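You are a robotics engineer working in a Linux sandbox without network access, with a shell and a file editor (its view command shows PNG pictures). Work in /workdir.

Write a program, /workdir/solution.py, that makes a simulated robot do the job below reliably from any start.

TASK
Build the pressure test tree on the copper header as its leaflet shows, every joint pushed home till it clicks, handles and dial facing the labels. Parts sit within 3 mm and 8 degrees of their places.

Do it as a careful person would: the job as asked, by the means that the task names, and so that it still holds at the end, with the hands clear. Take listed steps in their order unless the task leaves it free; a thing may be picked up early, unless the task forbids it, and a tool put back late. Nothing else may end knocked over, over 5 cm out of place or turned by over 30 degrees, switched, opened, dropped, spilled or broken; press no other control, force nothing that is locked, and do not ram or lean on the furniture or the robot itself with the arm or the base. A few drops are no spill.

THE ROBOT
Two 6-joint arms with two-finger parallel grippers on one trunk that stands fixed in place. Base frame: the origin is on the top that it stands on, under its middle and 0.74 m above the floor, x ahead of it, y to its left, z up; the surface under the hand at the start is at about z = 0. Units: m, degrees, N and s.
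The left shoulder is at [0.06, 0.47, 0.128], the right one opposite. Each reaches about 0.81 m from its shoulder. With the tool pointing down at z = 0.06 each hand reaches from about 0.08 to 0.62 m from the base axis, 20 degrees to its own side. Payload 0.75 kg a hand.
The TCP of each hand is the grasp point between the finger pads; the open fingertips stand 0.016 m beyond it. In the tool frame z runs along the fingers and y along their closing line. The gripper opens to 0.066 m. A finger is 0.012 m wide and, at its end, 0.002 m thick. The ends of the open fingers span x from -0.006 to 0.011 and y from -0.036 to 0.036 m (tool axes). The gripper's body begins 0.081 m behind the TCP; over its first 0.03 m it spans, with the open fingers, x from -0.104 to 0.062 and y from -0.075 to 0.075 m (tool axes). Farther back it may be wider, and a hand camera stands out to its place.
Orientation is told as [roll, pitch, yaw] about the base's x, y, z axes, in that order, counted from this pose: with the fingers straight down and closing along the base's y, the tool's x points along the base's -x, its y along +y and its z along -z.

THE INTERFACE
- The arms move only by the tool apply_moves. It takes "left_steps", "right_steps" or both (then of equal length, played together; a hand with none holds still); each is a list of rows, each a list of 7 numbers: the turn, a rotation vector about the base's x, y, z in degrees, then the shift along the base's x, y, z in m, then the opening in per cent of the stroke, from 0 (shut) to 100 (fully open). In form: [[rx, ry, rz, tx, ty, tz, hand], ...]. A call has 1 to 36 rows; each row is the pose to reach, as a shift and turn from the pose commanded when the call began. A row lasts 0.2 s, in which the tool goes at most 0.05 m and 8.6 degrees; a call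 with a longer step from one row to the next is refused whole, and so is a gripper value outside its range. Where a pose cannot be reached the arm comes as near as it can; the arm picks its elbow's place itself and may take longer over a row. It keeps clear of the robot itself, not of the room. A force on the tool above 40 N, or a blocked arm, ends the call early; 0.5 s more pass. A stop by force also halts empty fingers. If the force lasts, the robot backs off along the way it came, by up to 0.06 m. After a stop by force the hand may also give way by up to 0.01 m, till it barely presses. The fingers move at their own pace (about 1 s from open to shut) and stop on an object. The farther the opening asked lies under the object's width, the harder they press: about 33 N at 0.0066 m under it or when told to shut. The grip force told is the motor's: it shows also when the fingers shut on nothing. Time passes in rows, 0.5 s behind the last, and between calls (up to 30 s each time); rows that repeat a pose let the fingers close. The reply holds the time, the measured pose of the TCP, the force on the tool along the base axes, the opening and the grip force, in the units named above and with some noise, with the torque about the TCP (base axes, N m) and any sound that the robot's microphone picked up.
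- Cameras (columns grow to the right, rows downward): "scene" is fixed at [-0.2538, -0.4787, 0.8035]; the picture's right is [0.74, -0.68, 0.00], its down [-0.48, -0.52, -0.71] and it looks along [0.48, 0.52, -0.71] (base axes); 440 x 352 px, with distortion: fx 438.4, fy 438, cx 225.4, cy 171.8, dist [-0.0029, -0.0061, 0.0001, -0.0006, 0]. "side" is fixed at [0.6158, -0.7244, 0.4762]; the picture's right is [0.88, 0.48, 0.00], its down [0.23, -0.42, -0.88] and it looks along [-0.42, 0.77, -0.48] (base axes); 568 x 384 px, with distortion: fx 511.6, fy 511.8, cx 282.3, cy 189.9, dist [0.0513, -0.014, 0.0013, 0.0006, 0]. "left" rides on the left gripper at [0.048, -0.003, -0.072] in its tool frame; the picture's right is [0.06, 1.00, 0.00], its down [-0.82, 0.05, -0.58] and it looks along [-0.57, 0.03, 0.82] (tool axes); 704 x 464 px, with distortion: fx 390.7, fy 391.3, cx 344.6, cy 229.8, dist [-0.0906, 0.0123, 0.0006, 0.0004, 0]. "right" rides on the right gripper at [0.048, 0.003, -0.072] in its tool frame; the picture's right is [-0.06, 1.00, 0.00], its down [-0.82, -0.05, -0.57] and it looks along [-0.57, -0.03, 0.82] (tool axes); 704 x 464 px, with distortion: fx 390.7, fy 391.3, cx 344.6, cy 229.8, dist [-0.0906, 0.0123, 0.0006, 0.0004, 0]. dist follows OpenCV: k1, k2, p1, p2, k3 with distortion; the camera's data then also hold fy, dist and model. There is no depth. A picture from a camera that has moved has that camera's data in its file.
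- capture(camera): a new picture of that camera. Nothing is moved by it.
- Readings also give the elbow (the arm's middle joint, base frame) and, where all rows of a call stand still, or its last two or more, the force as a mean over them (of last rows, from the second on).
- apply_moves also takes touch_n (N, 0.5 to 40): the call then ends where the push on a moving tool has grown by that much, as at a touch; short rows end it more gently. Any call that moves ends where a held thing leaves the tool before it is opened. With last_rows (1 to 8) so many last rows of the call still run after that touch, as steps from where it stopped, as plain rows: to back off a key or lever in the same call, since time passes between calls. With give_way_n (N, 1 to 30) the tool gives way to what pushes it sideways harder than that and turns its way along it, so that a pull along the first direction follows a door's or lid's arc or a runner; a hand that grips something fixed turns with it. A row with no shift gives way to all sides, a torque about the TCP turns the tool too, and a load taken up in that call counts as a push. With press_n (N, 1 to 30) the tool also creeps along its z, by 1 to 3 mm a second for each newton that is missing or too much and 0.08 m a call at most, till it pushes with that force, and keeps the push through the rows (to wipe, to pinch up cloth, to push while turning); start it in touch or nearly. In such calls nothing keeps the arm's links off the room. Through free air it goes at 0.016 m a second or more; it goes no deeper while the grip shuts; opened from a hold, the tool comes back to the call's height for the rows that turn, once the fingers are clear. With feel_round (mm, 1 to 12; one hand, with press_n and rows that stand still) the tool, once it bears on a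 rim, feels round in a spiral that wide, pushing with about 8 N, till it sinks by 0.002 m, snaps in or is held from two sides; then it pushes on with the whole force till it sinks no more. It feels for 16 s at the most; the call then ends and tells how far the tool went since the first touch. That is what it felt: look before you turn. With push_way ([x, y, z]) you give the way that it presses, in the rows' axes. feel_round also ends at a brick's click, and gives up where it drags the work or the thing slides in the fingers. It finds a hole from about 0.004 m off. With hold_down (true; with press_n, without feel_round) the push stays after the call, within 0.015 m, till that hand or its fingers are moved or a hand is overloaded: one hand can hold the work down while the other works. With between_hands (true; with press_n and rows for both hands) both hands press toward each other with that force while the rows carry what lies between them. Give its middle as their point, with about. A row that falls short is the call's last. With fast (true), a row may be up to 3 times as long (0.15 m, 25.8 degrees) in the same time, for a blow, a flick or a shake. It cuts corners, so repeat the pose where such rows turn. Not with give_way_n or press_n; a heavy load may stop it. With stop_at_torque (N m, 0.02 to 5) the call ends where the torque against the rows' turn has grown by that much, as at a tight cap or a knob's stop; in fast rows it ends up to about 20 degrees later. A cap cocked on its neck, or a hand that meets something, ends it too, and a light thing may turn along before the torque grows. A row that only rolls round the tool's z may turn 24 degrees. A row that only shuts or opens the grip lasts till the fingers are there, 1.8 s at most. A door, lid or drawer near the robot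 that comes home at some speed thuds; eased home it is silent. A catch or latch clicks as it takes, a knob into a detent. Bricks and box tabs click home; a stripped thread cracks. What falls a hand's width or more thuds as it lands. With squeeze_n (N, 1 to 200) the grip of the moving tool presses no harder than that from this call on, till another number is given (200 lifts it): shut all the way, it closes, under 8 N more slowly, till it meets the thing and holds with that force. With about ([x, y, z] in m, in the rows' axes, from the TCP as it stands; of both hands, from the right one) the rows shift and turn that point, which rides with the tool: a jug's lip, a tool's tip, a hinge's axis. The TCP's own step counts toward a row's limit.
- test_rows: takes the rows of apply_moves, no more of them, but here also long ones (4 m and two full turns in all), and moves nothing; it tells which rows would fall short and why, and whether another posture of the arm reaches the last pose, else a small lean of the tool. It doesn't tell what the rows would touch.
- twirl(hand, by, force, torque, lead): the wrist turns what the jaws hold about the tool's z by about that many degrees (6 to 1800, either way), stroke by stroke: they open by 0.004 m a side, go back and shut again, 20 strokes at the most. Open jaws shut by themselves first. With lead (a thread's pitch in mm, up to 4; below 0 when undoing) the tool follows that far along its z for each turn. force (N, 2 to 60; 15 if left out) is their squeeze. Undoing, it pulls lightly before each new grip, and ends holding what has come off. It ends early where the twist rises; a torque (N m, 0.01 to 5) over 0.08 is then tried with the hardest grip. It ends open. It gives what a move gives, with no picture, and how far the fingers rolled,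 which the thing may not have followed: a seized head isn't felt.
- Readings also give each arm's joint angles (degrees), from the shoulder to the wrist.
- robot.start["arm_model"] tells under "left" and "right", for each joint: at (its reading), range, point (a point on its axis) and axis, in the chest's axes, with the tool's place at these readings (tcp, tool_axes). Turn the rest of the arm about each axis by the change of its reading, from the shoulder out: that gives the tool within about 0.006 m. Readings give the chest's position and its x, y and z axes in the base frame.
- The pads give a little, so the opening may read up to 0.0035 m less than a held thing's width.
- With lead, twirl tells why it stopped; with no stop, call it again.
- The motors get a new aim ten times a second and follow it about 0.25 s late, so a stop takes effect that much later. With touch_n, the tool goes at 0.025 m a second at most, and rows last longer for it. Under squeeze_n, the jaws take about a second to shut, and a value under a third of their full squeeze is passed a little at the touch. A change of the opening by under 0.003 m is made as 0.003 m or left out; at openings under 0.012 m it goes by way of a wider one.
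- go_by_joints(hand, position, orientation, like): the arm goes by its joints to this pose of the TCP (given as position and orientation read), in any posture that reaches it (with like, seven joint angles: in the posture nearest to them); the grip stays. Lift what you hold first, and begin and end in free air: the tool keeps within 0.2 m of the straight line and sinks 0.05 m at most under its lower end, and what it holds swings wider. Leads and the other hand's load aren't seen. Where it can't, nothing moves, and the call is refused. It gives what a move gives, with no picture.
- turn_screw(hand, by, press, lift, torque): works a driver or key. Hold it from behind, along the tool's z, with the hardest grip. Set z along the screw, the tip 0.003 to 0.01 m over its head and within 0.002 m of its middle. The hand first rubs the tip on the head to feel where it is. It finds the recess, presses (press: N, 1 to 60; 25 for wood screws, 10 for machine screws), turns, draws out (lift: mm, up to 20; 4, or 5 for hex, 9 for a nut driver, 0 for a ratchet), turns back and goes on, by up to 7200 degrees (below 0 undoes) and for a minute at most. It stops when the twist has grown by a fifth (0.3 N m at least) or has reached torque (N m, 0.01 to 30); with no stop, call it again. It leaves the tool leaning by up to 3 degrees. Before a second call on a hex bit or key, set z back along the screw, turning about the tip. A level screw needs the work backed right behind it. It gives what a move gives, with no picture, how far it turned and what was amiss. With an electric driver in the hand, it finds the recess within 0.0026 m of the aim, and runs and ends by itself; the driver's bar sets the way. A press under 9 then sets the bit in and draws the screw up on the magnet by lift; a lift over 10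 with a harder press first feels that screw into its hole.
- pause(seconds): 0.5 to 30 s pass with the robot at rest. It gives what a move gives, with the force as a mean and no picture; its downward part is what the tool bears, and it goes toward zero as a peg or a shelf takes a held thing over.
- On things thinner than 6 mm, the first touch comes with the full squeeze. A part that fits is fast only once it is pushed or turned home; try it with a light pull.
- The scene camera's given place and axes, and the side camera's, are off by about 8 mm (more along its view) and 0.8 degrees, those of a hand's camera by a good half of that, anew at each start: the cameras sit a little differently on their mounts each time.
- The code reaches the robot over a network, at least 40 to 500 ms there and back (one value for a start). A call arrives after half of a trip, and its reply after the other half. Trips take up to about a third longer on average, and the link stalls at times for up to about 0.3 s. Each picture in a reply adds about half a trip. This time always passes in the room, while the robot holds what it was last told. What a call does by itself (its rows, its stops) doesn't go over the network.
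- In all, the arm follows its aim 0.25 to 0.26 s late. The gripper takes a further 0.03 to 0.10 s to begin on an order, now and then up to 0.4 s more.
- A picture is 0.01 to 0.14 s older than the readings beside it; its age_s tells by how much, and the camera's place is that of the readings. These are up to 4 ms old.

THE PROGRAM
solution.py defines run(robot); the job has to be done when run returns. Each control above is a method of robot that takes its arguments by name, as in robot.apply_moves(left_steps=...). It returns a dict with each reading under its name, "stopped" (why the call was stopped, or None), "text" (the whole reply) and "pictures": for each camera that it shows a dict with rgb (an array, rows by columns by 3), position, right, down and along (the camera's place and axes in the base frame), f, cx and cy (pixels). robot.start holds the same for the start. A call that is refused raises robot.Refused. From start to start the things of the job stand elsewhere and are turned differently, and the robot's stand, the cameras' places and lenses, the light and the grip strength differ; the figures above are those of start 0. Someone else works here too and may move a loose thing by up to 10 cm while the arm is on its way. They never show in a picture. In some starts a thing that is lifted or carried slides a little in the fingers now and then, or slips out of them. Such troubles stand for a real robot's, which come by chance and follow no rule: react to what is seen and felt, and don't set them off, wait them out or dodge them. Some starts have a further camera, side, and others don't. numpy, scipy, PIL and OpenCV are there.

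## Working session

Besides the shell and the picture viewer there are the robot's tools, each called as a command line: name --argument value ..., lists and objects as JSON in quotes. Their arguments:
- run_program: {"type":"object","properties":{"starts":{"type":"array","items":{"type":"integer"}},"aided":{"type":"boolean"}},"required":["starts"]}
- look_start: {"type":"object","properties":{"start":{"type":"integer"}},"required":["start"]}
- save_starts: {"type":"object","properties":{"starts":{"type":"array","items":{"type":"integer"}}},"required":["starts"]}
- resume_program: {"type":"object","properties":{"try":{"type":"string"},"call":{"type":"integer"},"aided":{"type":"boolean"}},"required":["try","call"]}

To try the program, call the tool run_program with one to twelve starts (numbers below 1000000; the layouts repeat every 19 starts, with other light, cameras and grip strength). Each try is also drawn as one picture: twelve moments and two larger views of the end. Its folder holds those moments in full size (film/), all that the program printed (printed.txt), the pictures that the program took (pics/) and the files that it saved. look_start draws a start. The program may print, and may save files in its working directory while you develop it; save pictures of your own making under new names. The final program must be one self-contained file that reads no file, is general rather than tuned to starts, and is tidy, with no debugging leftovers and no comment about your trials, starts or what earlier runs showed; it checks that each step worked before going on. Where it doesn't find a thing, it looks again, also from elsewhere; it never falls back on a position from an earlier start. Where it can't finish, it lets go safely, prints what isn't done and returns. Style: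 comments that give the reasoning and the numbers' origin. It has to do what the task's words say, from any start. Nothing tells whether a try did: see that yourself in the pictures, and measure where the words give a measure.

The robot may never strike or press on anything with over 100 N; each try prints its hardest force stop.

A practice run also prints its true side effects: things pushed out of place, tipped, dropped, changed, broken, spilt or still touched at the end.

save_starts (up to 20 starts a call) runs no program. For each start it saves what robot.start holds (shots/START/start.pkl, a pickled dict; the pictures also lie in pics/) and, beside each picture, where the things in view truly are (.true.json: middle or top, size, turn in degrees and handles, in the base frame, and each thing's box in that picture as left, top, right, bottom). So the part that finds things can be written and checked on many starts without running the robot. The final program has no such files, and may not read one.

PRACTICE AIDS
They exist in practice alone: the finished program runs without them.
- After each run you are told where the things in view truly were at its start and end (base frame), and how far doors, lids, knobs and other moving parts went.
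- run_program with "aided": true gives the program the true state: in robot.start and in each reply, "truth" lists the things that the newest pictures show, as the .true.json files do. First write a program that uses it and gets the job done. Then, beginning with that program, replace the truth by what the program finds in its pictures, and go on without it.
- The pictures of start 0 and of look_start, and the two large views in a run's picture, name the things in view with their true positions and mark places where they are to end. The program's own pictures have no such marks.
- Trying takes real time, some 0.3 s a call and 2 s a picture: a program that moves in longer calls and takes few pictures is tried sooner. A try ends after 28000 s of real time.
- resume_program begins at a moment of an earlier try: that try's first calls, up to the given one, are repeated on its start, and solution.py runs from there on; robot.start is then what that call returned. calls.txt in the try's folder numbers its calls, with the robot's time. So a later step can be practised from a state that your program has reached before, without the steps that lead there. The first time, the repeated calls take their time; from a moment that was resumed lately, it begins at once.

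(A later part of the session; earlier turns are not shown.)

```bash
cd /workdir; cat dev/src/30_vision.py dev/src/40_arm.py
```

```text
# ----------------------------------------------------------------------------------------------------------- vision

# Each material's tone beside the bench's, which takes out a camera's cast and exposure: mean and spread, measured
# on pixels inside fitted outlines, with the spreads widened by about a quarter.
COLOURS = np.array([
    [[0.05, -0.02, 0.00], [0.16, 0.05, 0.30]],      # WOOD
    [[0.95, -0.41, -0.22], [0.32, 0.13, 0.25]],     # BRASS
    [[0.90, 0.16, -0.15], [0.28, 0.08, 0.22]],      # COPPER
    [[0.90, 0.93, 0.00], [0.33, 0.28, 0.30]],       # RED
    [[-1.35, 0.03, -0.22], [0.40, 0.14, 0.38]],     # BLUE
    [[-0.35, 0.00, 0.02], [0.15, 0.05, 0.32]],      # WHITE
    [[-0.62, -1.20, -0.27], [0.25, 0.25, 0.30]],    # GREEN
    [[-0.30, 0.03, -1.15], [0.20, 0.06, 0.32]],     # BLACK
    [[1.00, -0.12, -1.00], [0.55, 0.30, 0.32]],     # BORE
], dtype="f4")
PLAIN_WOOD = np.array([0.62, -0.01, 5.13], dtype="f4")
ALIKE = np.eye(len(COLOURS), dtype=bool)            # pairs of materials with no edge to be seen between them
ALIKE[BORE, [BLACK, BRASS, COPPER]] = ALIKE[[BLACK, BRASS, COPPER], BORE] = True


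def tone(light):
    """Warmth, tint and brightness, as logarithms. Light that has bounced off wood changes the first, not the second."""
    red, green, blue = np.moveaxis(np.log(128 * light ** (1 / 2.2) + 6), -1, 0)
    return np.stack([red - blue, red - green + 0.75 * (blue - green), np.maximum(np.maximum(red, green), blue)], -1)


def cast(things, rays):
    """Depth, material and index of the first of the things (shape, pose in the camera) that each ray meets."""
    depth, material, who = np.full(len(rays), np.inf), np.full(len(rays), WOOD), np.full(len(rays), -1)
    for k, (shape, pose) in enumerate(things):
        t, found = shape.cast(-pose[:3, 3] @ pose[:3, :3], rays @ pose[:3, :3])
        nearer = t < depth
        depth[nearer], material[nearer], who[nearer] = t[nearer], found[nearer], k
    return depth, material, who


class Lens:
    def __init__(self, picture, shrink=1):
        self.size = np.array(picture["rgb"].shape[1::-1]) // shrink
        self.focal = np.array([picture["f"], picture.get("fy", picture["f"])]) / shrink
        self.centre = (np.array([picture["cx"], picture["cy"]]) + 0.5) / shrink - 0.5
        self.distortion = np.array(picture.get("dist", np.zeros(5)), dtype=float)

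    def project(self, points):
        depth = np.maximum(points[..., 2], MM)
        x, y = points[..., 0] / depth, points[..., 1] / depth
        k1, k2, p1, p2, _ = self.distortion
        rr = np.minimum(x * x + y * y, 2)           # the polynomial folds back far outside the picture
        scale = 1 + k1 * rr + k2 * rr * rr
        return np.stack([x * scale + 2 * p1 * x * y + p2 * (rr + 2 * x * x),
                         y * scale + p1 * (rr + 2 * y * y) + 2 * p2 * x * y], -1) * self.focal + self.centre

    def rays(self, pixels):
        plane = (np.asarray(pixels, dtype=float) - self.centre) / self.focal
        plane = cv2.undistortPoints(plane.reshape(-1, 1, 2), np.eye(3), self.distortion).reshape(-1, 2)
        rays = np.c_[plane, np.ones(len(plane))]
        return rays / norm(rays, axis=1, keepdims=True)

    def shows(self, pixels, border=0):
        return ((pixels >= border) & (pixels < self.size - 1 - border)).all(-1)


class View:
    """A picture from a hand's camera, with the joint readings and the opening that belong to it.

    A close one is taken at half size: in full detail, round metal mirrors its surroundings all along its outline.
    """

    def __init__(self, arm, picture, joints, opening, close=False):
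        self.arm, self.lens, self.joints = arm, Lens(picture, 1 + close), joints
        self.fingers = finger_shape(round(2 * opening / MM) / 2)
        # Blur mixes light, not its gamma-coded value: only in linear light does a blurred edge stay in its place.
        light = cv2.resize((picture["rgb"].astype("f4") / 128) ** 2.2, self.lens.size, interpolation=cv2.INTER_AREA)
        self.light = cv2.GaussianBlur(light, (0, 0), 0.7)
        tones = tone(self.light[::4, ::4]).reshape(-1, 3)
        wooden = (abs(tones - PLAIN_WOOD) < [0.3, 0.14, 0.9]).all(1)
        wood = np.median(tones[wooden], 0) if wooden.sum() > 200 else PLAIN_WOOD
        self.brightness = wood[2]
        arm.woods.append(wood)
        self.header = None                          # the header's pose in the camera, and how well that is known
        self.maps = None

    @cached_property
    def wood(self):
        """A camera's cast is the same in all its pictures, its exposure is not."""
        return np.r_[np.median(self.arm.woods, 0)[:2], self.brightness].astype("f4")

    @property
    def camera(self):
        return self.arm.tool_at(self.joints) @ self.arm.mount

    def staged(self, things):
        """The things in the camera's axes, and behind them in the list the fingers."""
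        to_camera = inv(self.camera)
        return [(shape, to_camera @ pose) for shape, pose in things] + [(self.fingers, inv(self.arm.mount))]

    def shows(self, points, within=0.42):
        """Whether points are near enough, in the picture and not behind the open fingers."""
        seen = carry(inv(self.camera), np.reshape(points, (-1, 3)))
        return (self.arm.in_sight(seen) & (norm(seen, axis=1) < within)).reshape(np.shape(points)[:-1])

    def sample(self, pixels):
        return cv2.remap(self.light, pixels.astype("f4"), None, cv2.INTER_LINEAR, borderMode=cv2.BORDER_REPLICATE)

    def chances(self, light):
        """How likely each material is for these colours. Heavy tails allow for glints and shadows."""
        off = ((tone(light) - self.wood)[..., None, :] - COLOURS[:, 0]) / COLOURS[:, 1]
        likelihood = (1 + (off * off).sum(-1) / 6) ** -4.5 / COLOURS[:, 1].prod(1)
        return likelihood / (likelihood.sum(-1, keepdims=True) + 0.02)

    def material_maps(self):
        """The chances for every second pixel, in 255ths, one map for each material."""
        if self.maps is None:
            self.maps = np.moveaxis(255 * self.chances(self.light[::2, ::2]), -1, 0).astype("u1", order="C")
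        return self.maps

    def hidden(self, things):
        """Which of every second pixel show the fingers or any of the things, bare wood aside."""
        rows, columns = np.mgrid[0:self.lens.size[1]:4, 0:self.lens.size[0]:4]
        material = cast(self.staged(things), self.lens.rays(np.c_[columns.ravel(), rows.ravel()]))[1]
        mask = cv2.dilate((material != WOOD).reshape(rows.shape).astype("u1"), np.ones((2, 2), "u1"))
        return cv2.resize(mask, tuple((self.lens.size + 1) // 2), interpolation=cv2.INTER_NEAREST) > 0

    def on_level(self, pixels, height):
        """Where the pixels' rays meet a level plane."""
        camera = self.camera
        rays = self.lens.rays(pixels) @ camera[:3, :3].T
        return camera[:3, 3] + rays * ((height - camera[2, 3]) / np.minimum(rays[:, 2], -1e-3))[:, None]

    def outline(self, staged):
        """Where the first staged thing shows an edge between materials that differ: its points, their pixels, the
        edge's normals in the picture, and the materials behind and before it."""
        shape, pose = staged[0]
        points, tangents = shape.edges(-pose[:3, 3] @ pose[:3, :3])
        seen = carry(pose, points)
        pixels = self.lens.project(seen)
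        along = (self.lens.project(seen + 1e-4 * tangents @ pose[:3, :3].T) - pixels) / 1e-4
        length, focal = norm(along, axis=1), self.lens.focal[0]
        keep = (seen[:, 2] > 0.02) & self.lens.shows(pixels, 6) & (length * seen[:, 2] > 0.25 * focal)
        points, pixels, distance = points[keep], pixels[keep], norm(seen[keep], axis=1)
        normals = along[keep, ::-1] * [-1, 1] / length[keep, None]
        if not len(points):
            return points, pixels, normals, np.zeros((2, 0), int)
        rays = self.lens.rays(np.concatenate([pixels + side * normals for side in (-1.6, 1.6, -0.25, 0.25)]))
        depth, material, who = (a.reshape(4, -1) for a in cast(staged, rays))
        # A quarter pixel inside its outline, a round piece of 13 mm radius is nearer by the root term.
        own = (who[2:] == 0) & (abs(depth[2:] - distance) < 2 * MM + np.sqrt(13 * MM * distance / focal))
        covered = (who[:2] != 0) & (depth[:2] < distance - 2 * MM)
        keep = (~ALIKE[material[0], material[1]] & (material[:2] == material[2:]).all(0)
                & own.any(0) & ~covered.any(0))
        return points[keep], pixels[keep], normals[keep], material[:2, keep]

    def edge_offsets(self, pixels, normals, materials, reach):
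        """How far along each normal the picture changes from the one material to the other, and how surely."""
        steps = np.arange(-reach - 3, reach + 4.0)
        across = pixels[:, None] + steps[:, None] * normals[:, None]
        sideways = (normals[:, ::-1] * [1, -1])[:, None]
        profile = sum(self.sample(across + side * sideways) for side in (-1.2, 0, 1.2)) / 3
        chances, each = self.chances(profile), np.arange(len(pixels))
        behind = chances[each, :, materials[0]] - chances[each, :, materials[1]]
        change = np.maximum(behind[:, :-6] + behind[:, 1:-5] - behind[:, 5:-1] - behind[:, 6:], 0) / 4
        colour = profile[:, 5:-1] - profile[:, 1:-5]
        colour /= norm(colour, axis=2, keepdims=True) + 1e-6
        slope = (profile[:, 2:] - profile[:, :-2]) / 2
        before, here, after = ((slope[:, j:slope.shape[1] - 4 + j] * colour).sum(-1) for j in (1, 2, 3))
        peak = (here >= before) & (here > after) & (here > 0)
        offsets = steps[3:-3] + np.clip((before - after) / np.minimum(before - 2 * here + after, -1e-9) / 2, -0.5, 0.5)
        score = peak * change * here / (abs(here) + 0.05 * profile[:, 3:-3].max(-1) + 1e-3)
        best = (score * np.exp(-0.5 * (offsets / reach) ** 2)).argmax(1)
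        score = score[each, best]
        return offsets[each, best], np.minimum(score / 0.3, 1) * (score > 0.06)

    def colour_match(self, staged):
        """How well the picture shows the first staged thing's materials (0 to 1), and the share of it in sight."""
        shape, pose = staged[0]
        corners = self.lens.project(carry(pose, np.concatenate(shape.points)))
        low, high = corners.min(0), corners.max(0)
        step = max(1, np.sqrt(np.prod(high - low) / 1200))
        pixels = np.c_[tuple(grid(np.arange(low[0], high[0], step), np.arange(low[1], high[1], step)))]
        shown = self.lens.shows(pixels)
        if shown.sum() < 20:
            return 0.0, 0.0
        rays = self.lens.rays(pixels)
        _, material, who = cast(staged, rays)
        shown &= who == 0
        if shown.sum() < 20:
            return 0.0, 0.0
        chances, material = self.chances(self.sample(pixels[shown][None])[0]), material[shown]
        means = [chances[material == m, m].mean() for m in set(material) - {WOOD, BORE}
                 if (material == m).sum() >= 6]
        match = np.exp(np.log(np.add(means, 1e-3)).mean()) if means else 0.0
        return match, shown.sum() / np.isfinite(cast(staged[:1], rays)[0]).sum()


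def trust(pose, turns, shifts, height=0.0):
    """The weight of a guess of a pose, from its spreads about and along the parent's axes, at a height on its z."""
    to_parent = np.kron(np.eye(2), pose[:3, :3])
    to_parent[3:, :3] = pose[:3, :3] @ np.cross(np.eye(3), [0, 0, height]).T
    spread = np.r_[np.broadcast_to(turns, 3), np.broadcast_to(shifts, 3)]
    return to_parent.T @ (to_parent / spread[:, None] ** 2)


def fit_outline(views, shape, guess, weight, others=(), reaches=(10, 7, 5, 3, 3), staging=None):
    """Moves a shape from its guessed pose till its outline lies on the pictures' edges, sought ever nearer (pixels).

    Gives the pose, the weight that the pictures lend it, the share of the outline that was found, and its length.
    """
    pose, known, found = guess, np.zeros((6, 6)), np.zeros(0)
    for reach in reaches:
        marks = []
        for view in views:
            staged = staging(pose) if staging else view.staged([(shape, pose), *others])
            points, pixels, normals, materials = view.outline(staged)
            if len(points) >= 8:
                offsets, sure = view.edge_offsets(pixels, normals, materials, reach)
                aims = (pixels * normals).sum(1) + offsets
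                marks.append((view.lens, staged[0][1] @ inv(pose), points, normals, aims, sure))
        if not marks:
            return guess, np.zeros((6, 6)), 0.0, 0
        for scale in np.array([0.6, 0.4, 0.25, 0.2]) * reach:
            slopes, misses = [], []
            for lens, to_camera, points, normals, aims, _ in marks:
                probes = carry(to_camera @ pose, points + 1e-6 * np.eye(4, 3, -1)[:, None])
                across = (lens.project(probes) * normals).sum(-1)
                pull = (across[1:] - across[0]).T / 1e-6
                slopes.append(np.c_[np.cross(points, pull), pull])
                misses.append(aims - across[0])
            slopes, misses = np.concatenate(slopes), np.concatenate(misses)
            sure = np.concatenate([mark[-1] for mark in marks])
            # Neighbouring points err together, so each counts a quarter; far misses hardly count at all.
            counts = 0.25 * sure / (1 + (misses / scale) ** 2) ** 2 / max(1, scale) ** 2
            known = slopes.T @ (slopes * counts[:, None])
            pose = nudge(pose, np.linalg.solve(known + weight, slopes.T @ (counts * misses) - weight @ gap(guess, pose)))
        found = sure * (abs(misses) < 1.5)
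    return pose, known, found.mean(), len(found)


# ------------------------------------------------------------------------------------------------------------- arms

STROKE = 66 * MM
EMPTY = 5 * MM                                      # the thinnest hold on any part is 9.7 mm wide
FINGERTIP = np.array([4, 0, 16]) * MM               # the middle of the shut fingers' end, in the tool's axes
STIFFNESS = np.array([45, 240, 180, 40, 55, 12])    # N m / rad of the joints, from the force read against deflection


class Stuck(Exception):
    """The job cannot go on."""


class Link:
    """The robot, its latest readings, and whether the joint at hand has been heard to click."""

    def __init__(self, robot):
        self.robot, self.readings, self.clicked = robot, robot.start, False

    def call(self, control, **arguments):
        self.readings = getattr(self.robot, control)(**arguments)
        self.clicked |= any(sound in str(self.readings.get("heard")) for sound in ("snap", "click"))
        return self.readings["stopped"]


def camera_pose(picture):
    pose = shift(*picture["position"])
    pose[:3, :3] = Rotation.from_matrix(np.transpose([picture[a] for a in ("right", "down", "along")])).as_matrix()
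    return pose


class Arm:
    """Joints are always told as they read. Tool poses are true ones: the calibrated offsets lie between the two."""

    def __init__(self, link, hand):
        self.link, self.hand = link, hand
        picture = link.readings["pictures"][hand]
        self.lens = Lens(picture)
        self.told_mount = self.seen_mount = self.mount = inv(self.read_pose) @ camera_pose(picture)
        self.offsets = np.zeros(6)
        self.asked_opening = self.opening
        self.blind = None
        self.woods = []                             # the bench's tone in each of its pictures

    def reading(self, name):
        return np.array(self.link.readings[f"{self.hand}_{name}"], dtype=float)

    @property
    def read_pose(self):
        pose = shift(*self.reading("position"))
        pose[:3, :3] = Rotation.from_euler("xyz", self.reading("orientation") * DEG).as_matrix()
        return pose @ FINGERS_DOWN

    @property
    def joints(self):
        return backward(self.hand, self.read_pose)

    @property
    def tool(self):
        return self.tool_at(self.joints)

    @property
    def opening(self):
        return float(self.reading("opening"))

    @property
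    def holding(self):
        return self.asked_opening == 0 and self.opening > EMPTY

    @property
    def load(self):
        """The upward force on the tool."""
        return self.reading("wrist_force")[Z]

    def tool_at(self, joints):
        return forward(self.hand, joints + self.offsets)[0]

    def joints_for(self, tool):
        return backward(self.hand, tool) - self.offsets

    def look(self, close=True):
        picture = self.link.robot.capture(camera=self.hand)["pictures"][self.hand]
        joints = backward(self.hand, camera_pose(picture) @ inv(self.told_mount))
        return View(self, picture, joints, self.opening, close)

    def mind_fingers(self, view):
        """Notes which pixels the open fingers hide, with a border."""
        self.blind = cv2.dilate(view.hidden([]).astype("u1"), np.ones((15, 15), "u1")) > 0

    def in_sight(self, seen):
        """Whether points in the camera's axes are well inside its picture and not behind the open fingers."""
        pixels = self.lens.project(seen)
        index = np.clip(pixels, 0, self.lens.size - 1).astype(int) // 2
        return (seen[..., Z] > 0.04) & self.lens.shows(pixels, 20) & ~self.blind[index[..., 1], index[..., 0]]

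    def play(self, steps, **options):
        """Plays turns and shifts as rows; tells why the call was stopped, if it was."""
        percent = float(np.clip(100 * self.asked_opening / STROKE, 0, 100))
        rows = [[*map(float, np.r_[step[:3] / DEG, step[3:]]), percent] for step in steps]
        stopped = self.link.call("apply_moves", **{f"{self.hand}_steps": rows}, **options)
        if stopped and "left the tool" in stopped:  # the opening shows the loss only once the fingers have shut
            self.link.call("pause", seconds=1)
        elif "out of reach" in self.link.readings["text"]:      # this ends a call too, but is not told as a stop
            return "out of reach"
        return stopped

    def ramp(self, step, **options):
        """One straight step, in rows of 15 mm and 5 degrees at most, and a row in which the arm catches up."""
        n = min(2 + int(max(norm(step[:3]) / (5 * DEG), norm(step[3:]) / (15 * MM))), 35)
        return self.play(np.outer(np.r_[1:n + 1, n] / n, step), **options)

    def set_opening(self, opening):
        if opening != self.asked_opening or abs(self.opening - opening) > 3 * MM:
            self.asked_opening = opening
            self.play(np.zeros((1, 6)))

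    def way_to(self, tool):
        """Steps are counted from the pose read, not the one commanded: the arm's sag then drops out."""
        return travel(self.read_pose, forward(self.hand, self.joints_for(tool))[0])

    def follow(self, path, pace):
        """Runs along closely spaced joint values, in rows of at most pace (m) and 6 degrees; tells whether it arrived."""
        poses = forward(self.hand, path)[0]
        steps = travel(poses[:-1], poses[1:])
        rows = np.r_[0, np.cumsum(np.max([norm(steps[:, :3], axis=1) / (6 * DEG), norm(steps[:, 3:], axis=1) / pace,
                                          abs(np.diff(path, axis=0)).max(1) / (9 * DEG)], 0))]
        marks = np.linspace(0, rows[-1], int(rows[-1]) + 2)
        poses = forward(self.hand, np.stack([np.interp(marks, rows, joint) for joint in path.T], 1))[0]
        for k in range(0, len(poses) - 1, 36):
            stretch = poses[k + 1:k + 37]
            stopped = self.play(travel(poses[k], stretch))
            astray = travel(stretch[-1], self.read_pose)
            if stopped or norm(astray[:3]) > 6 * DEG or norm(astray[3:]) > 35 * MM:     # more than any change of sag
                return False
        return True

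    def close_in(self, tool, way, stations, tries=5, watch=True):
        """Comes to a pose along a direction, by stops at these distances before it (mm), correcting at each.

        The shoulder has 1.3 degrees of friction play, so the tool is never sent back the way it came. Each move also
        scatters by about 1 mm, so only part of a small sideways error is taken out at a time.
        """
        for distance in [*stations, *[0] * tries]:
            step = self.way_to(shift(*(-distance * MM * way)) @ tool)
            ahead = step[3:] @ way
            step[3:] -= ahead * way
            if distance == 0 and ahead < 1.2 * MM:
                return None
            if norm(step[3:]) < 3 * MM:
                step *= 0.7
            step[3:] += max(ahead, 0) * way
            stopped = self.ramp(step)
            if stopped:
                return stopped
            if watch and self.reading("wrist_force") @ way < -12:
                return "touch"
        return None

    def step_for(self, force, point):
        """The step of the command that lets the soft joints bear this force at a point without the tool moving."""
        joints = self.joints
        slopes = travel(forward(self.hand, joints)[0], forward(self.hand, joints + 1e-6 * np.eye(6))[0]) / 1e-6
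        return -(slopes @ np.r_[np.cross(point - self.tool[:3, 3], force), force] / STIFFNESS) @ slopes

    def push_down(self, spot, axis, extra):
        """Pushes down with a spot of the tool, 3 N harder at each step, and tells whether something clicked.

        Pushed by a plain downward command, the soft arm also pushes sideways, and a joint then binds and takes twice
        the force. So each step is reckoned through the joints' stiffness, and steers the spot onto the joint's axis.
        Calls end at a reading of 40 N, friction included; from just under that, a last step adds the extra force.
        """
        total = np.zeros(6)
        log = []  # DEV
        for _ in range(40):
            force, point = self.reading("wrist_force"), carry(self.tool, [spot])[0]
            last = force[Z] > 35
            step = self.step_for(np.r_[-0.35 * force[:2], 3 + last * extra], point)
            step[3:5] += np.clip(0.4 * (axis - point)[:2], -1.5 * MM, 1.5 * MM)
            stopped = self.play(np.outer([1, 1, 1] if last else [0.5, 1, 1], step))
            total = 0 * total if stopped else total + step      # after a stop the command is at the pose reached
            log.append([*self.reading("wrist_force").round(), *((carry(self.tool, [spot])[0] - axis) / MM).round(1)])  # DEV
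            if stopped or last or self.link.clicked:
                break
        note("pushed", self.link.clicked, " ".join("(%.0f %.0f %.0f|%.1f %.1f %.1f)" % tuple(row) for row in log[::-1][::2][:6][::-1]))
        self.ramp(-total)
        return self.link.clicked


# ------------------------------------------------------------------------------------------------------- clearances

def box_points(xs, ys, zs, step=19):
    return np.c_[tuple(grid(*(np.linspace(*span, 2 + int(np.ptp(span) / step)) for span in (xs, ys, zs))))] * MM


# The gripper's body in the tool's axes, from pictures that the other hand took: rails, motor, the two cameras with
# their struts. Wrist and arm are balls.
BODY = np.concatenate([box_points((-22, 22), (-75, 75), (-104, -68), 23), box_points((-38, 30), (-22, 22), (-135, -84), 35),
                       box_points((-106, -58), (-21, 21), (-137, -92), 27), box_points((40, 62), (-11, 11), (-94, -72), 23),
                       np.array([[-115, -21, -124], [-115, 21, -124]]) * MM])
WRIST_RADIUS = 38 * MM
SHOULDER_ROOM = 160 * MM                            # the robot brings the middle of a hand no nearer to its shoulder


def finger_points(opening):
    z = np.array([16, 11, 5, -2, -10, -20, -32, -45, -60])[:, None, None, None]
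    depth = 16 - z
    x = -0.9 - 0.365 * depth + np.array([0, 0.5, 1])[:, None, None] * (9.9 + 0.563 * depth + 7 * (z < -40))
    y = opening / MM / 2 + np.concatenate([0.1 * depth, np.minimum(1.9 + 0.43 * depth, 29)], -2)
    return np.stack(np.broadcast_arrays(x, y * np.array([-1, 1]), z), -1).reshape(-1, 3) * MM


# Columns of a table of clearances, with the least that will do for a hand at work and what is ample. Fingers may
# nudge a loose part. The body keeps above all that may lie flat on the bench unseen.
TIPS_BENCH, TIPS_FIXED, TIPS_LOOSE, BODY_BENCH, BODY_THINGS, LOAD, SLACK = range(7)
LEAST = np.array([2 * MM, 1 * MM, -4 * MM, 38 * MM, 9 * MM, 6 * MM, 3 * DEG])
AMPLE = np.array([5 * MM, 7 * MM, 5 * MM, 55 * MM, 30 * MM, 20 * MM, 16 * DEG])


def slack(joints):
    return np.minimum(joints - JOINT_RANGE[0], JOINT_RANGE[1] - joints).min(-1)


def clearances(arm, joints, opening, things, load=None):
    """For each row of joints, how far fingers, body and load (points in the tool's axes) keep from the things.

    things: shape, pose, whether it is loose, and a margin to keep from it.
    """
    tool, elbow = forward(arm.hand, joints + arm.offsets)
    wrist = tool[:, :3, 3] - HAND * tool[:, :3, Z]
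    balls = [wrist + 0.04 * tool[:, :3, Z], *(wrist + share * (elbow - wrist) for share in (0, 0.15, 0.3, 0.5, 0.75, 1))]
    groups = [(carry(tool, finger_points(opening)), 0, TIPS_FIXED, TIPS_BENCH), (carry(tool, BODY), 0, BODY_THINGS, BODY_BENCH),
              (np.stack(balls, 1), WRIST_RADIUS, BODY_THINGS, BODY_BENCH)]
    if load is not None:
        groups.append((carry(tool, load), 0, LOAD, LOAD))
    table = np.ones((len(joints), len(LEAST)))
    table[:, SLACK] = slack(joints)
    table[:, BODY_THINGS] = norm((tool[:, :3, 3] + wrist) / 2 - SHOULDER[arm.hand][:3, 3], axis=1) - SHOULDER_ROOM
    for points, radius, column, bench in groups:
        table[:, bench] = np.minimum(table[:, bench], points[..., Z].min(1) - radius)
        low, high = points.min(1) - radius, points.max(1) + radius
        for shape, pose, loose, margin in things:
            bounds = carry(pose, shape.bounds)
            near = np.flatnonzero(((low < bounds.max(0) + margin + 0.035) & (high > bounds.min(0) - margin - 0.035)).all(1))
            if len(near):
                local = (points[near].reshape(-1, 3) - pose[:3, 3]) @ pose[:3, :3]
                distance = shape.distance(local).reshape(len(near), -1).min(1) - radius - margin
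                into = TIPS_LOOSE if loose and column == TIPS_FIXED else column
                table[near, into] = np.minimum(table[near, into], distance)
    return table


def strain(table):
    """0 where all clearances are ample, 1 more for each that is at its least, and infinite beyond that."""
    want = np.maximum(AMPLE - table, 0) / (AMPLE - LEAST)
    return np.where((want > 1).any(-1), np.inf, (want ** 2).sum(-1))


def find_path(arm, goal, things, load, random):
    """Closely spaced joint values from where the arm is to the goal, or None.

    The way leads over three stops, at which the shoulder may have lifted the arm and the wrist may turn early or late.
    It should widen its clearance from that of its two ends to 30 mm. Where none does, the best is bent by chance
    till it does, or at least keeps what the ends have.
    """
    def judge(stops):
        stops = [start, *np.clip(stops, *JOINT_RANGE), goal]
        path = np.concatenate([np.linspace(a, b, 2 + int(abs(b - a).max() / (1.5 * DEG))) for a, b in zip(stops, stops[1:])])
        table = clearances(arm, path, arm.opening, things, load)
        table[:, BODY_BENCH] -= 25 * MM
        spare_reach = (UPPER_ARM + FOREARM) * (1 - np.cos((path[:, 2] - CRANK) / 2))
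        room = np.minimum(table[:, :SLACK].min(1), spare_reach)
        gone = np.r_[0, np.cumsum(norm(np.diff(arm.tool_at(path)[:, :3, 3], axis=0), axis=1))]
        wanted = np.minimum(np.minimum(room[0] + 0.2 * gone, room[-1] + 0.2 * (gone[-1] - gone)), 30 * MM) - 3 * MM
        lack = np.maximum(wanted - room, 0)
        return lack.max() and lack.max() + lack.mean() + 0.005 * gone[-1], stops[1:-1], path, room

    start, lift, best = arm.joints, np.eye(6)[1] * DEG, (np.inf,)
    middles = [(start + goal) / 2, np.r_[start[:3], goal[3:]], np.r_[goal[:3], start[3:]]]
    ways = [[start - a * lift, middle - (a + b) / 2 * lift, goal - b * lift]
            for middle in middles for a, b in sorted(product((0, 7, 15, 28), repeat=2), key=sum)]
    for k in range(450):
        stops = ways[k] if k < len(ways) else best[1] + random.normal(0, 12 * DEG, (3, 6)) * (random.random((3, 6)) < 0.25)
        best = min(best, judge(stops), key=first)
        lack, _, path, room = best
        if not lack or k > 150 and room.min() > min(room[0], room[-1], 18 * MM) - 4 * MM:
            return path
    return None
```

```bash
cd /workdir; cat dev/src/50_calibrate.py dev/src/60_search.py
```

```text
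# ------------------------------------------------------------------------------------------------------ calibration

def fit_in_camera(view, shape, guess, turns, shifts, reaches):
    """Fits a pose in the camera's own axes, behind the fingers; this does not lean on the arm's readings."""
    fingers = (view.fingers, inv(view.arm.mount))
    return fit_outline([view], shape, guess, trust(guess, turns, shifts), reaches=reaches,
                       staging=lambda pose: [(shape, pose), fingers])


def measure_mount(arm, views):
    """Finds the camera's true place on the hand from the fingers' outlines; tells whether both fingers were found.

    It may be off by 20 mm, which is more than one fit bridges, so fits begin at several places.
    """
    fingers, best = views[0].fingers, (0, None)
    for ahead, aside in product((0, -10, 10, -20, 20), (0, -8, 8)):
        guess = shift(aside * MM, 0, ahead * MM) @ inv(arm.told_mount)
        pose, _, found, _ = fit_outline(views, fingers, guess, trust(guess, 0.3 * DEG, 5 * MM),
                                        reaches=(40, 30, 20, 12, 8, 5, 3, 3), staging=lambda pose: [(fingers, pose)])
        best = max(best, (found, pose), key=first)
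        if found > 0.6:
            break
    if best[0] > 0.5:
        arm.seen_mount = arm.mount = inv(best[1])
        arm.mind_fingers(views[0])
    return best[0] > 0.5


def patches(view, material):
    mask = cv2.morphologyEx((view.material_maps()[material] > 127).astype("u1"), cv2.MORPH_CLOSE, np.ones((5, 5), "u1"))
    _, _, stats, middles = cv2.connectedComponentsWithStats(mask)
    return 2 * middles[1:][stats[1:, cv2.CC_STAT_AREA] >= 25]


def sight_header(view, expected=None):
    """Measures the header in a picture, starting from its expected pose or from a red and a blue label."""
    guesses, to_camera = [], inv(view.camera)
    if expected is not None:
        guesses.append((to_camera @ expected, 2 * DEG, 8 * MM, (10, 8, 5, 3, 3)))
    elif len(patches(view, RED)) and len(patches(view, BLUE)):
        labels = (view.on_level(patches(view, colour), LABEL_MIDDLE[1] * MM) for colour in (RED, BLUE))
        for red, blue in product(*labels):
            if abs(norm(red - blue) - SOCKET_SPACING * MM) < 20 * MM:
                pose = (shift(*(red + blue)[:2] / 2) @ turn(Z, np.arctan2(*(red - blue)[1::-1]) - np.pi / 2)
                        @ shift(-LABEL_MIDDLE[0] * MM, -SOCKET_SPACING / 2 * MM))
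                guesses.append((to_camera @ pose, 3.5 * DEG, 15 * MM, (16, 12, 10, 8, 5, 3, 3)))
    view.header, most = None, 200                   # outline points that must be found
    for guess in guesses:
        pose, known, found, length = fit_in_camera(view, HEADER, *guess)
        if found > 0.5 and found * length > most:
            view.header, most = (pose, known), found * length


def calibrate(arms, views):
    """Finds each arm's joint offsets and camera mount, and the one level header that all pictures show.

    Constant offsets explain the pose error to 0.3 mm. Gives the header's pose and the views that agree with it.
    """
    views = [view for view in views if view.header]
    seen = np.array([view.header[0] for view in views])
    floor = np.diag([0.06 * DEG] * 3 + [0.2 * MM] * 3) ** 2
    whiten = np.array([np.linalg.cholesky(inv(inv(view.header[1] + np.eye(6)) + floor)).T for view in views])
    joints = np.array([view.joints for view in views])
    own = [np.array([view.arm is arm for view in views]) for arm in arms]

    def misses(x):
        cameras, beliefs = np.zeros_like(seen), []
        for arm, mine, (offsets, twist) in zip(arms, own, x[3:].reshape(-1, 2, 6)):
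            arm.offsets, arm.mount = offsets, nudge(arm.seen_mount, twist)
            cameras[mine] = arm.tool_at(joints[mine]) @ arm.mount
            beliefs += [offsets / (2.5 * DEG), gap(inv(arm.seen_mount), inv(arm.mount)) / np.repeat([0.25 * DEG, 0.5 * MM], 3)]
        header = shift(*x[:2]) @ turn(Z, x[2])
        return np.r_[(whiten @ gap(seen, inv(cameras) @ header)[..., None]).ravel(), np.concatenate(beliefs)]

    rough = np.array([view.camera for view in views]) @ seen
    x = np.r_[np.median(rough[:, :2, 3], 0), np.angle((rough[:, X, X] + 1j * rough[:, Y, X]).sum()),
              np.concatenate([np.r_[arm.offsets, np.zeros(6)] for arm in arms])]
    x = least_squares(misses, x, x_scale=0.01, loss="soft_l1", max_nfev=40).x
    agree = norm(misses(x)[:6 * len(views)].reshape(-1, 6), axis=1) < 10
    return shift(*x[:2]) @ turn(Z, x[2]), [view for view, good in zip(views, agree) if good]


# ----------------------------------------------------------------------------------------------------------- search

MAP_CORNER, MAP_STEP, MAP_SIZE = np.array([0, -0.6]), 3 * MM, (210, 420)
MAP_PLACES = np.c_[np.c_[tuple(grid(*map(np.arange, MAP_SIZE)))] * MAP_STEP + MAP_CORNER, np.zeros(np.prod(MAP_SIZE))]


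def top_view(views, height, material):
    """The bench from above: the chance of a material at a height. A top at that height shows in all pictures and a
    side face only in some, so the lower third of the pictures decides."""
    places = MAP_PLACES + [0, 0, height]
    layers = np.full((len(views), len(places)), np.inf, "f4")
    for layer, view in zip(layers, views):
        shown = view.shows(places, 0.5)
        columns, rows = view.lens.project(carry(inv(view.camera), places[shown])).round().astype(int).T
        layer[shown] = material((tone(view.light[rows, columns]) - view.wood)[:, 0])
    count = np.isfinite(layers).sum(0)
    return np.where(count, np.sort(layers, 0)[count // 3, np.arange(len(places))], 0).reshape(MAP_SIZE)


# Both go by warmth beside the bench's: pine has 0.25, brass and copper over 0.6, paper -0.5.
def pine(warmth):
    return np.interp(warmth, [-0.1, 0.3, 0.5, 0.7], [0, 1, 1, 0.5])


def paper(warmth):
    return np.interp(warmth, [-0.35, -0.15], [1, 0])


def find_border(top, corners, heading, skew):
    """The level pose at which a top view has its material to the left of a line of corners (mm) and not to the right,
    and how far that holds (0 to 1)."""
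    corners = np.c_[corners, np.zeros(len(corners))] * MM
    probes = []
    for a, b in zip(corners, corners[1:]):
        left, n = np.cross([0, 0, 1], b - a) / norm(b - a), int(norm(b - a) / (25 * MM)) + 1
        line = a + np.outer((np.arange(n) + 0.5) / n, b - a)
        probes.append(line[:, None] + np.outer([14, 6, 2, -2, -6, -14], left) * MM)
    probes, best = np.concatenate(probes).reshape(-1, 3), shift(0.3, 0.03) @ turn(Z, heading)
    for spans, counts in (((0.26, 0.5, skew), (87, 167, 5)), ((8 * MM, 8 * MM, skew / 2), (17, 17, 17))):
        x, y, yaw = grid(*(np.unique(np.linspace(-span, span, n)) for span, n in zip(spans, counts)))
        poses, scores = shift(x, y) @ best @ turn(Z, yaw), []
        for some in np.array_split(poses, 20):
            cells = ((carry(some, probes)[..., 1::-1] - MAP_CORNER[::-1]) / MAP_STEP).astype("f4")
            values = cv2.remap(top, cells, None, cv2.INTER_LINEAR).reshape(len(some), -1, 2, 3).mean((1, 3))
            scores.append(values[:, 0] - values[:, 1])
        scores = np.concatenate(scores)
        best = poses[scores.argmax()]
    return best, scores.max()


def rectangle(shape):
    (x0, y0, _), (x1, y1, _) = shape.bounds[[0, -1]] / MM
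    return [(x0, y0), (x1, y0), (x1, y1), (x0, y1), (x0, y0)]


def probe(view, maps, materials, wanted, seen):
    """For each row of points in the camera's axes, the share that shows one of the materials (or, unwanted, none).

    A third of the unwanted points may show it, as those that lie before or behind the part do.
    """
    index = np.clip(view.lens.project(seen) + 1, 0, view.lens.size - 1).astype(int) // 2
    share = sum(maps[material][index[..., 1], index[..., 0]].mean(-1) for material in materials) / 255
    return share if wanted else np.minimum(1.5 * (1 - share), 1)


def guess_poses(view, maps, part):
    """The likeliest poses of a part in one picture, with their scores.

    Each way in which it can rest is tried at every heading, wherever the colour of its first probes shows.
    """
    (colour,), keys, _ = part.probes[0]
    rows, columns = np.nonzero(cv2.blur(maps[colour], (2, 2)) > 127)
    if not len(rows):
        return []
    to_camera, kept = inv(view.camera), []
    for rests in part.kind.rests:
        found = []
        for rest in rests:
            turned = turn(Z, around(12)) @ rest
            key = carry(turned, keys).mean(1)
            seeds = view.on_level(2 * np.c_[columns, rows], key[0, Z])
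            seeds = seeds[(norm(seeds - view.camera[:3, 3], axis=1) < 0.45) & (seeds[:, X] < 0.6)]
            seeds = seeds[np.unique((seeds[:, :2] // (4 * MM)) @ [1000, 1], return_index=True)[1]]
            seed, yaw = grid(np.arange(len(seeds)), np.arange(len(turned)))
            scores, seen = np.ones(len(seed)), carry(to_camera, seeds).astype("f4")
            for materials, points, wanted in part.probes[::-1]:
                offsets = ((carry(turned, points) - key[:, None]) @ to_camera[:3, :3].T).astype("f4")
                share = probe(view, maps, materials, wanted, seen[seed, None] + offsets[yaw])
                seed, yaw, scores = (a[share > 0.2] for a in (seed, yaw, scores * abs(share) ** (1 / len(part.probes))))
            found += [(scores[i], shift(*(seeds[seed[i]] - key[yaw[i]])) @ turned[yaw[i]]) for i in np.argsort(-scores)[:300]]
        found.sort(key=lambda guess: -guess[0])
        for _ in range(5):
            if found and found[0][0] > 0.35:
                kept.append(found[0])
                again = part.alike(np.array([pose for _, pose in found]), found[0][1])
                found = [guess for guess, same in zip(found, again) if not same]
    return kept


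def propped(part, pose, view):
    """The pose, and those that look the same in this picture but lie on or lean against something."""
    middle = part.middle(pose)
    ray = view.camera[:3, 3] - middle
    rise, tilt = grid(np.array([0, 6, 12, 19, 27, 36]) * MM, np.array([0, -15, 15, -30, 30]) * DEG)
    tilts = shift(0 * tilt)
    tilts[:, :3, :3] = Rotation.from_rotvec(np.outer(tilt, np.cross(pose[:3, Z], UP))).as_matrix()
    return shift(*(middle + np.outer(rise, ray / ray[Z])).T) @ tilts @ shift(*-middle) @ pose


def rank_guesses(part, views, maps):
    """Guesses (pose and picture) from all pictures, first those that the other pictures bear out."""
    guesses = [(score, pose, view) for view, own in zip(views, maps) for score, pose in guess_poses(view, own, part)]
    if not guesses:
        return []
    poses, total, count = np.array([propped(part, *guess[1:]) for guess in guesses]), 0, 1
    for view, own in zip(views, maps):
        shares = [probe(view, own, materials, wanted, carry(inv(view.camera) @ poses, points))
                  for materials, points, wanted in part.probes]
        shown = view.shows(part.middle(poses[:, :1]))
        total, count = total + shown * abs(np.prod(shares, 0)) ** (1 / len(shares)), count + shown
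    ranks = np.array([guess[:1] for guess in guesses]) * (0.2 + total / count)
    ranks[:, 1:] *= 0.85                            # most things lie flat on the bench
    return [(poses[i, ranks[i].argmax()], guesses[i][2]) for i in np.argsort(-ranks.max(1))]


def views_of(point, views, given, count):
    """The given view, and others that show the point from directions as different as may be."""
    def direction(view):
        return (point - view.camera[:3, 3]) / norm(point - view.camera[:3, 3])

    showing, chosen = [view for view in views if view.shows(point) and view is not given], [given]
    while showing and len(chosen) < count:
        apart = [min(norm(direction(view) - direction(other)) for other in chosen) - 2 * norm(point - view.camera[:3, 3])
                 for view in showing]
        chosen.append(showing.pop(int(np.argmax(apart))))
    return chosen


def match(views, shape, pose, others):
    """How well the colours in the pictures suit the shape at this pose, and how much of it they show."""
    matches, shares = np.transpose([view.colour_match(view.staged([(shape, pose), *others])) for view in views])
    return matches @ shares / (shares.sum() + 1e-9), shares.sum()


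def rests_freely(part, pose, others):
    """Whether a part could be there: on or near the bench, and not inside anything. The block has holes for pipes."""
    skin = carry(pose, part.shape.skin)
    standing = part.kind is PIPE and pose[Z, Z] > 0.9
    return -5 * MM < skin[:, Z].min() < 70 * MM and all(
        shape.distance(carry(inv(at), skin)).min() > -(3 if shape is LEAFLET else 7) * MM
        for shape, at in others if not (standing and shape is PIPE_BLOCK))


def mark_down(views, pose):
    """A pipe's pose, told with the end as its lower that has the dark depth mark near it."""
    dips = np.zeros(2)
    for view, end in product(views, (0, 1)):
        to_camera = inv(view.camera) @ (pose @ PIPE.end_for_end if end else pose)
        eye = inv(to_camera)[:2, 3]
        line = np.c_[np.tile(8 * MM * eye / norm(eye), (33, 1)), (JOINT_DEPTH + np.linspace(-6, 6, 33)) * MM]
        if view.shows(carry(pose, on_axis(15, 57))).all():
            brightness = tone(view.sample(view.lens.project(carry(to_camera, line))[None])[0])[:, 2]
            dips[end] += (np.minimum(brightness[:-12], brightness[12:]) - brightness[6:-6]).max()
    return pose @ PIPE.end_for_end if dips[1] > dips[0] else pose


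def find_part(part, views, maps, others, enough, hints=()):
    """The part's pose, or None. A guess from one picture counts only as far as outline and colours fit in several."""
    best, tried = None, []
    hinted = [(pose, view) for pose in hints for view in [view for view in views if view.shows(part.middle(pose))][:1]]
    for guess, view in hinted + rank_guesses(part, views, maps):
        if len(tried) >= 40 or enough > 0.65:
            break
        if sum(part.alike(guess, other) for other in tried) >= 2:
            continue
        tried.append(guess)
        pose, _, found, _ = fit_outline([view], part.shape, guess, trust(guess, 9 * DEG, 6 * MM, part.kind.middle), others)
        if found < 0.4:
            continue
        several = views_of(part.middle(pose), views, view, 4)
        pose, _, found, _ = fit_outline(several, part.shape, pose, trust(pose, 9 * DEG, 6 * MM, part.kind.middle), others)
        colours, shown = match(several, part.shape, pose, others)
        score = found * np.sqrt(colours) * min(1, shown / 1.5)
        if score > enough and rests_freely(part, pose, others):
            best, enough = pose, score
    return mark_down(views, best) if best is not None and part.kind is PIPE and abs(best[Z, Z]) < 0.9 else best
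```

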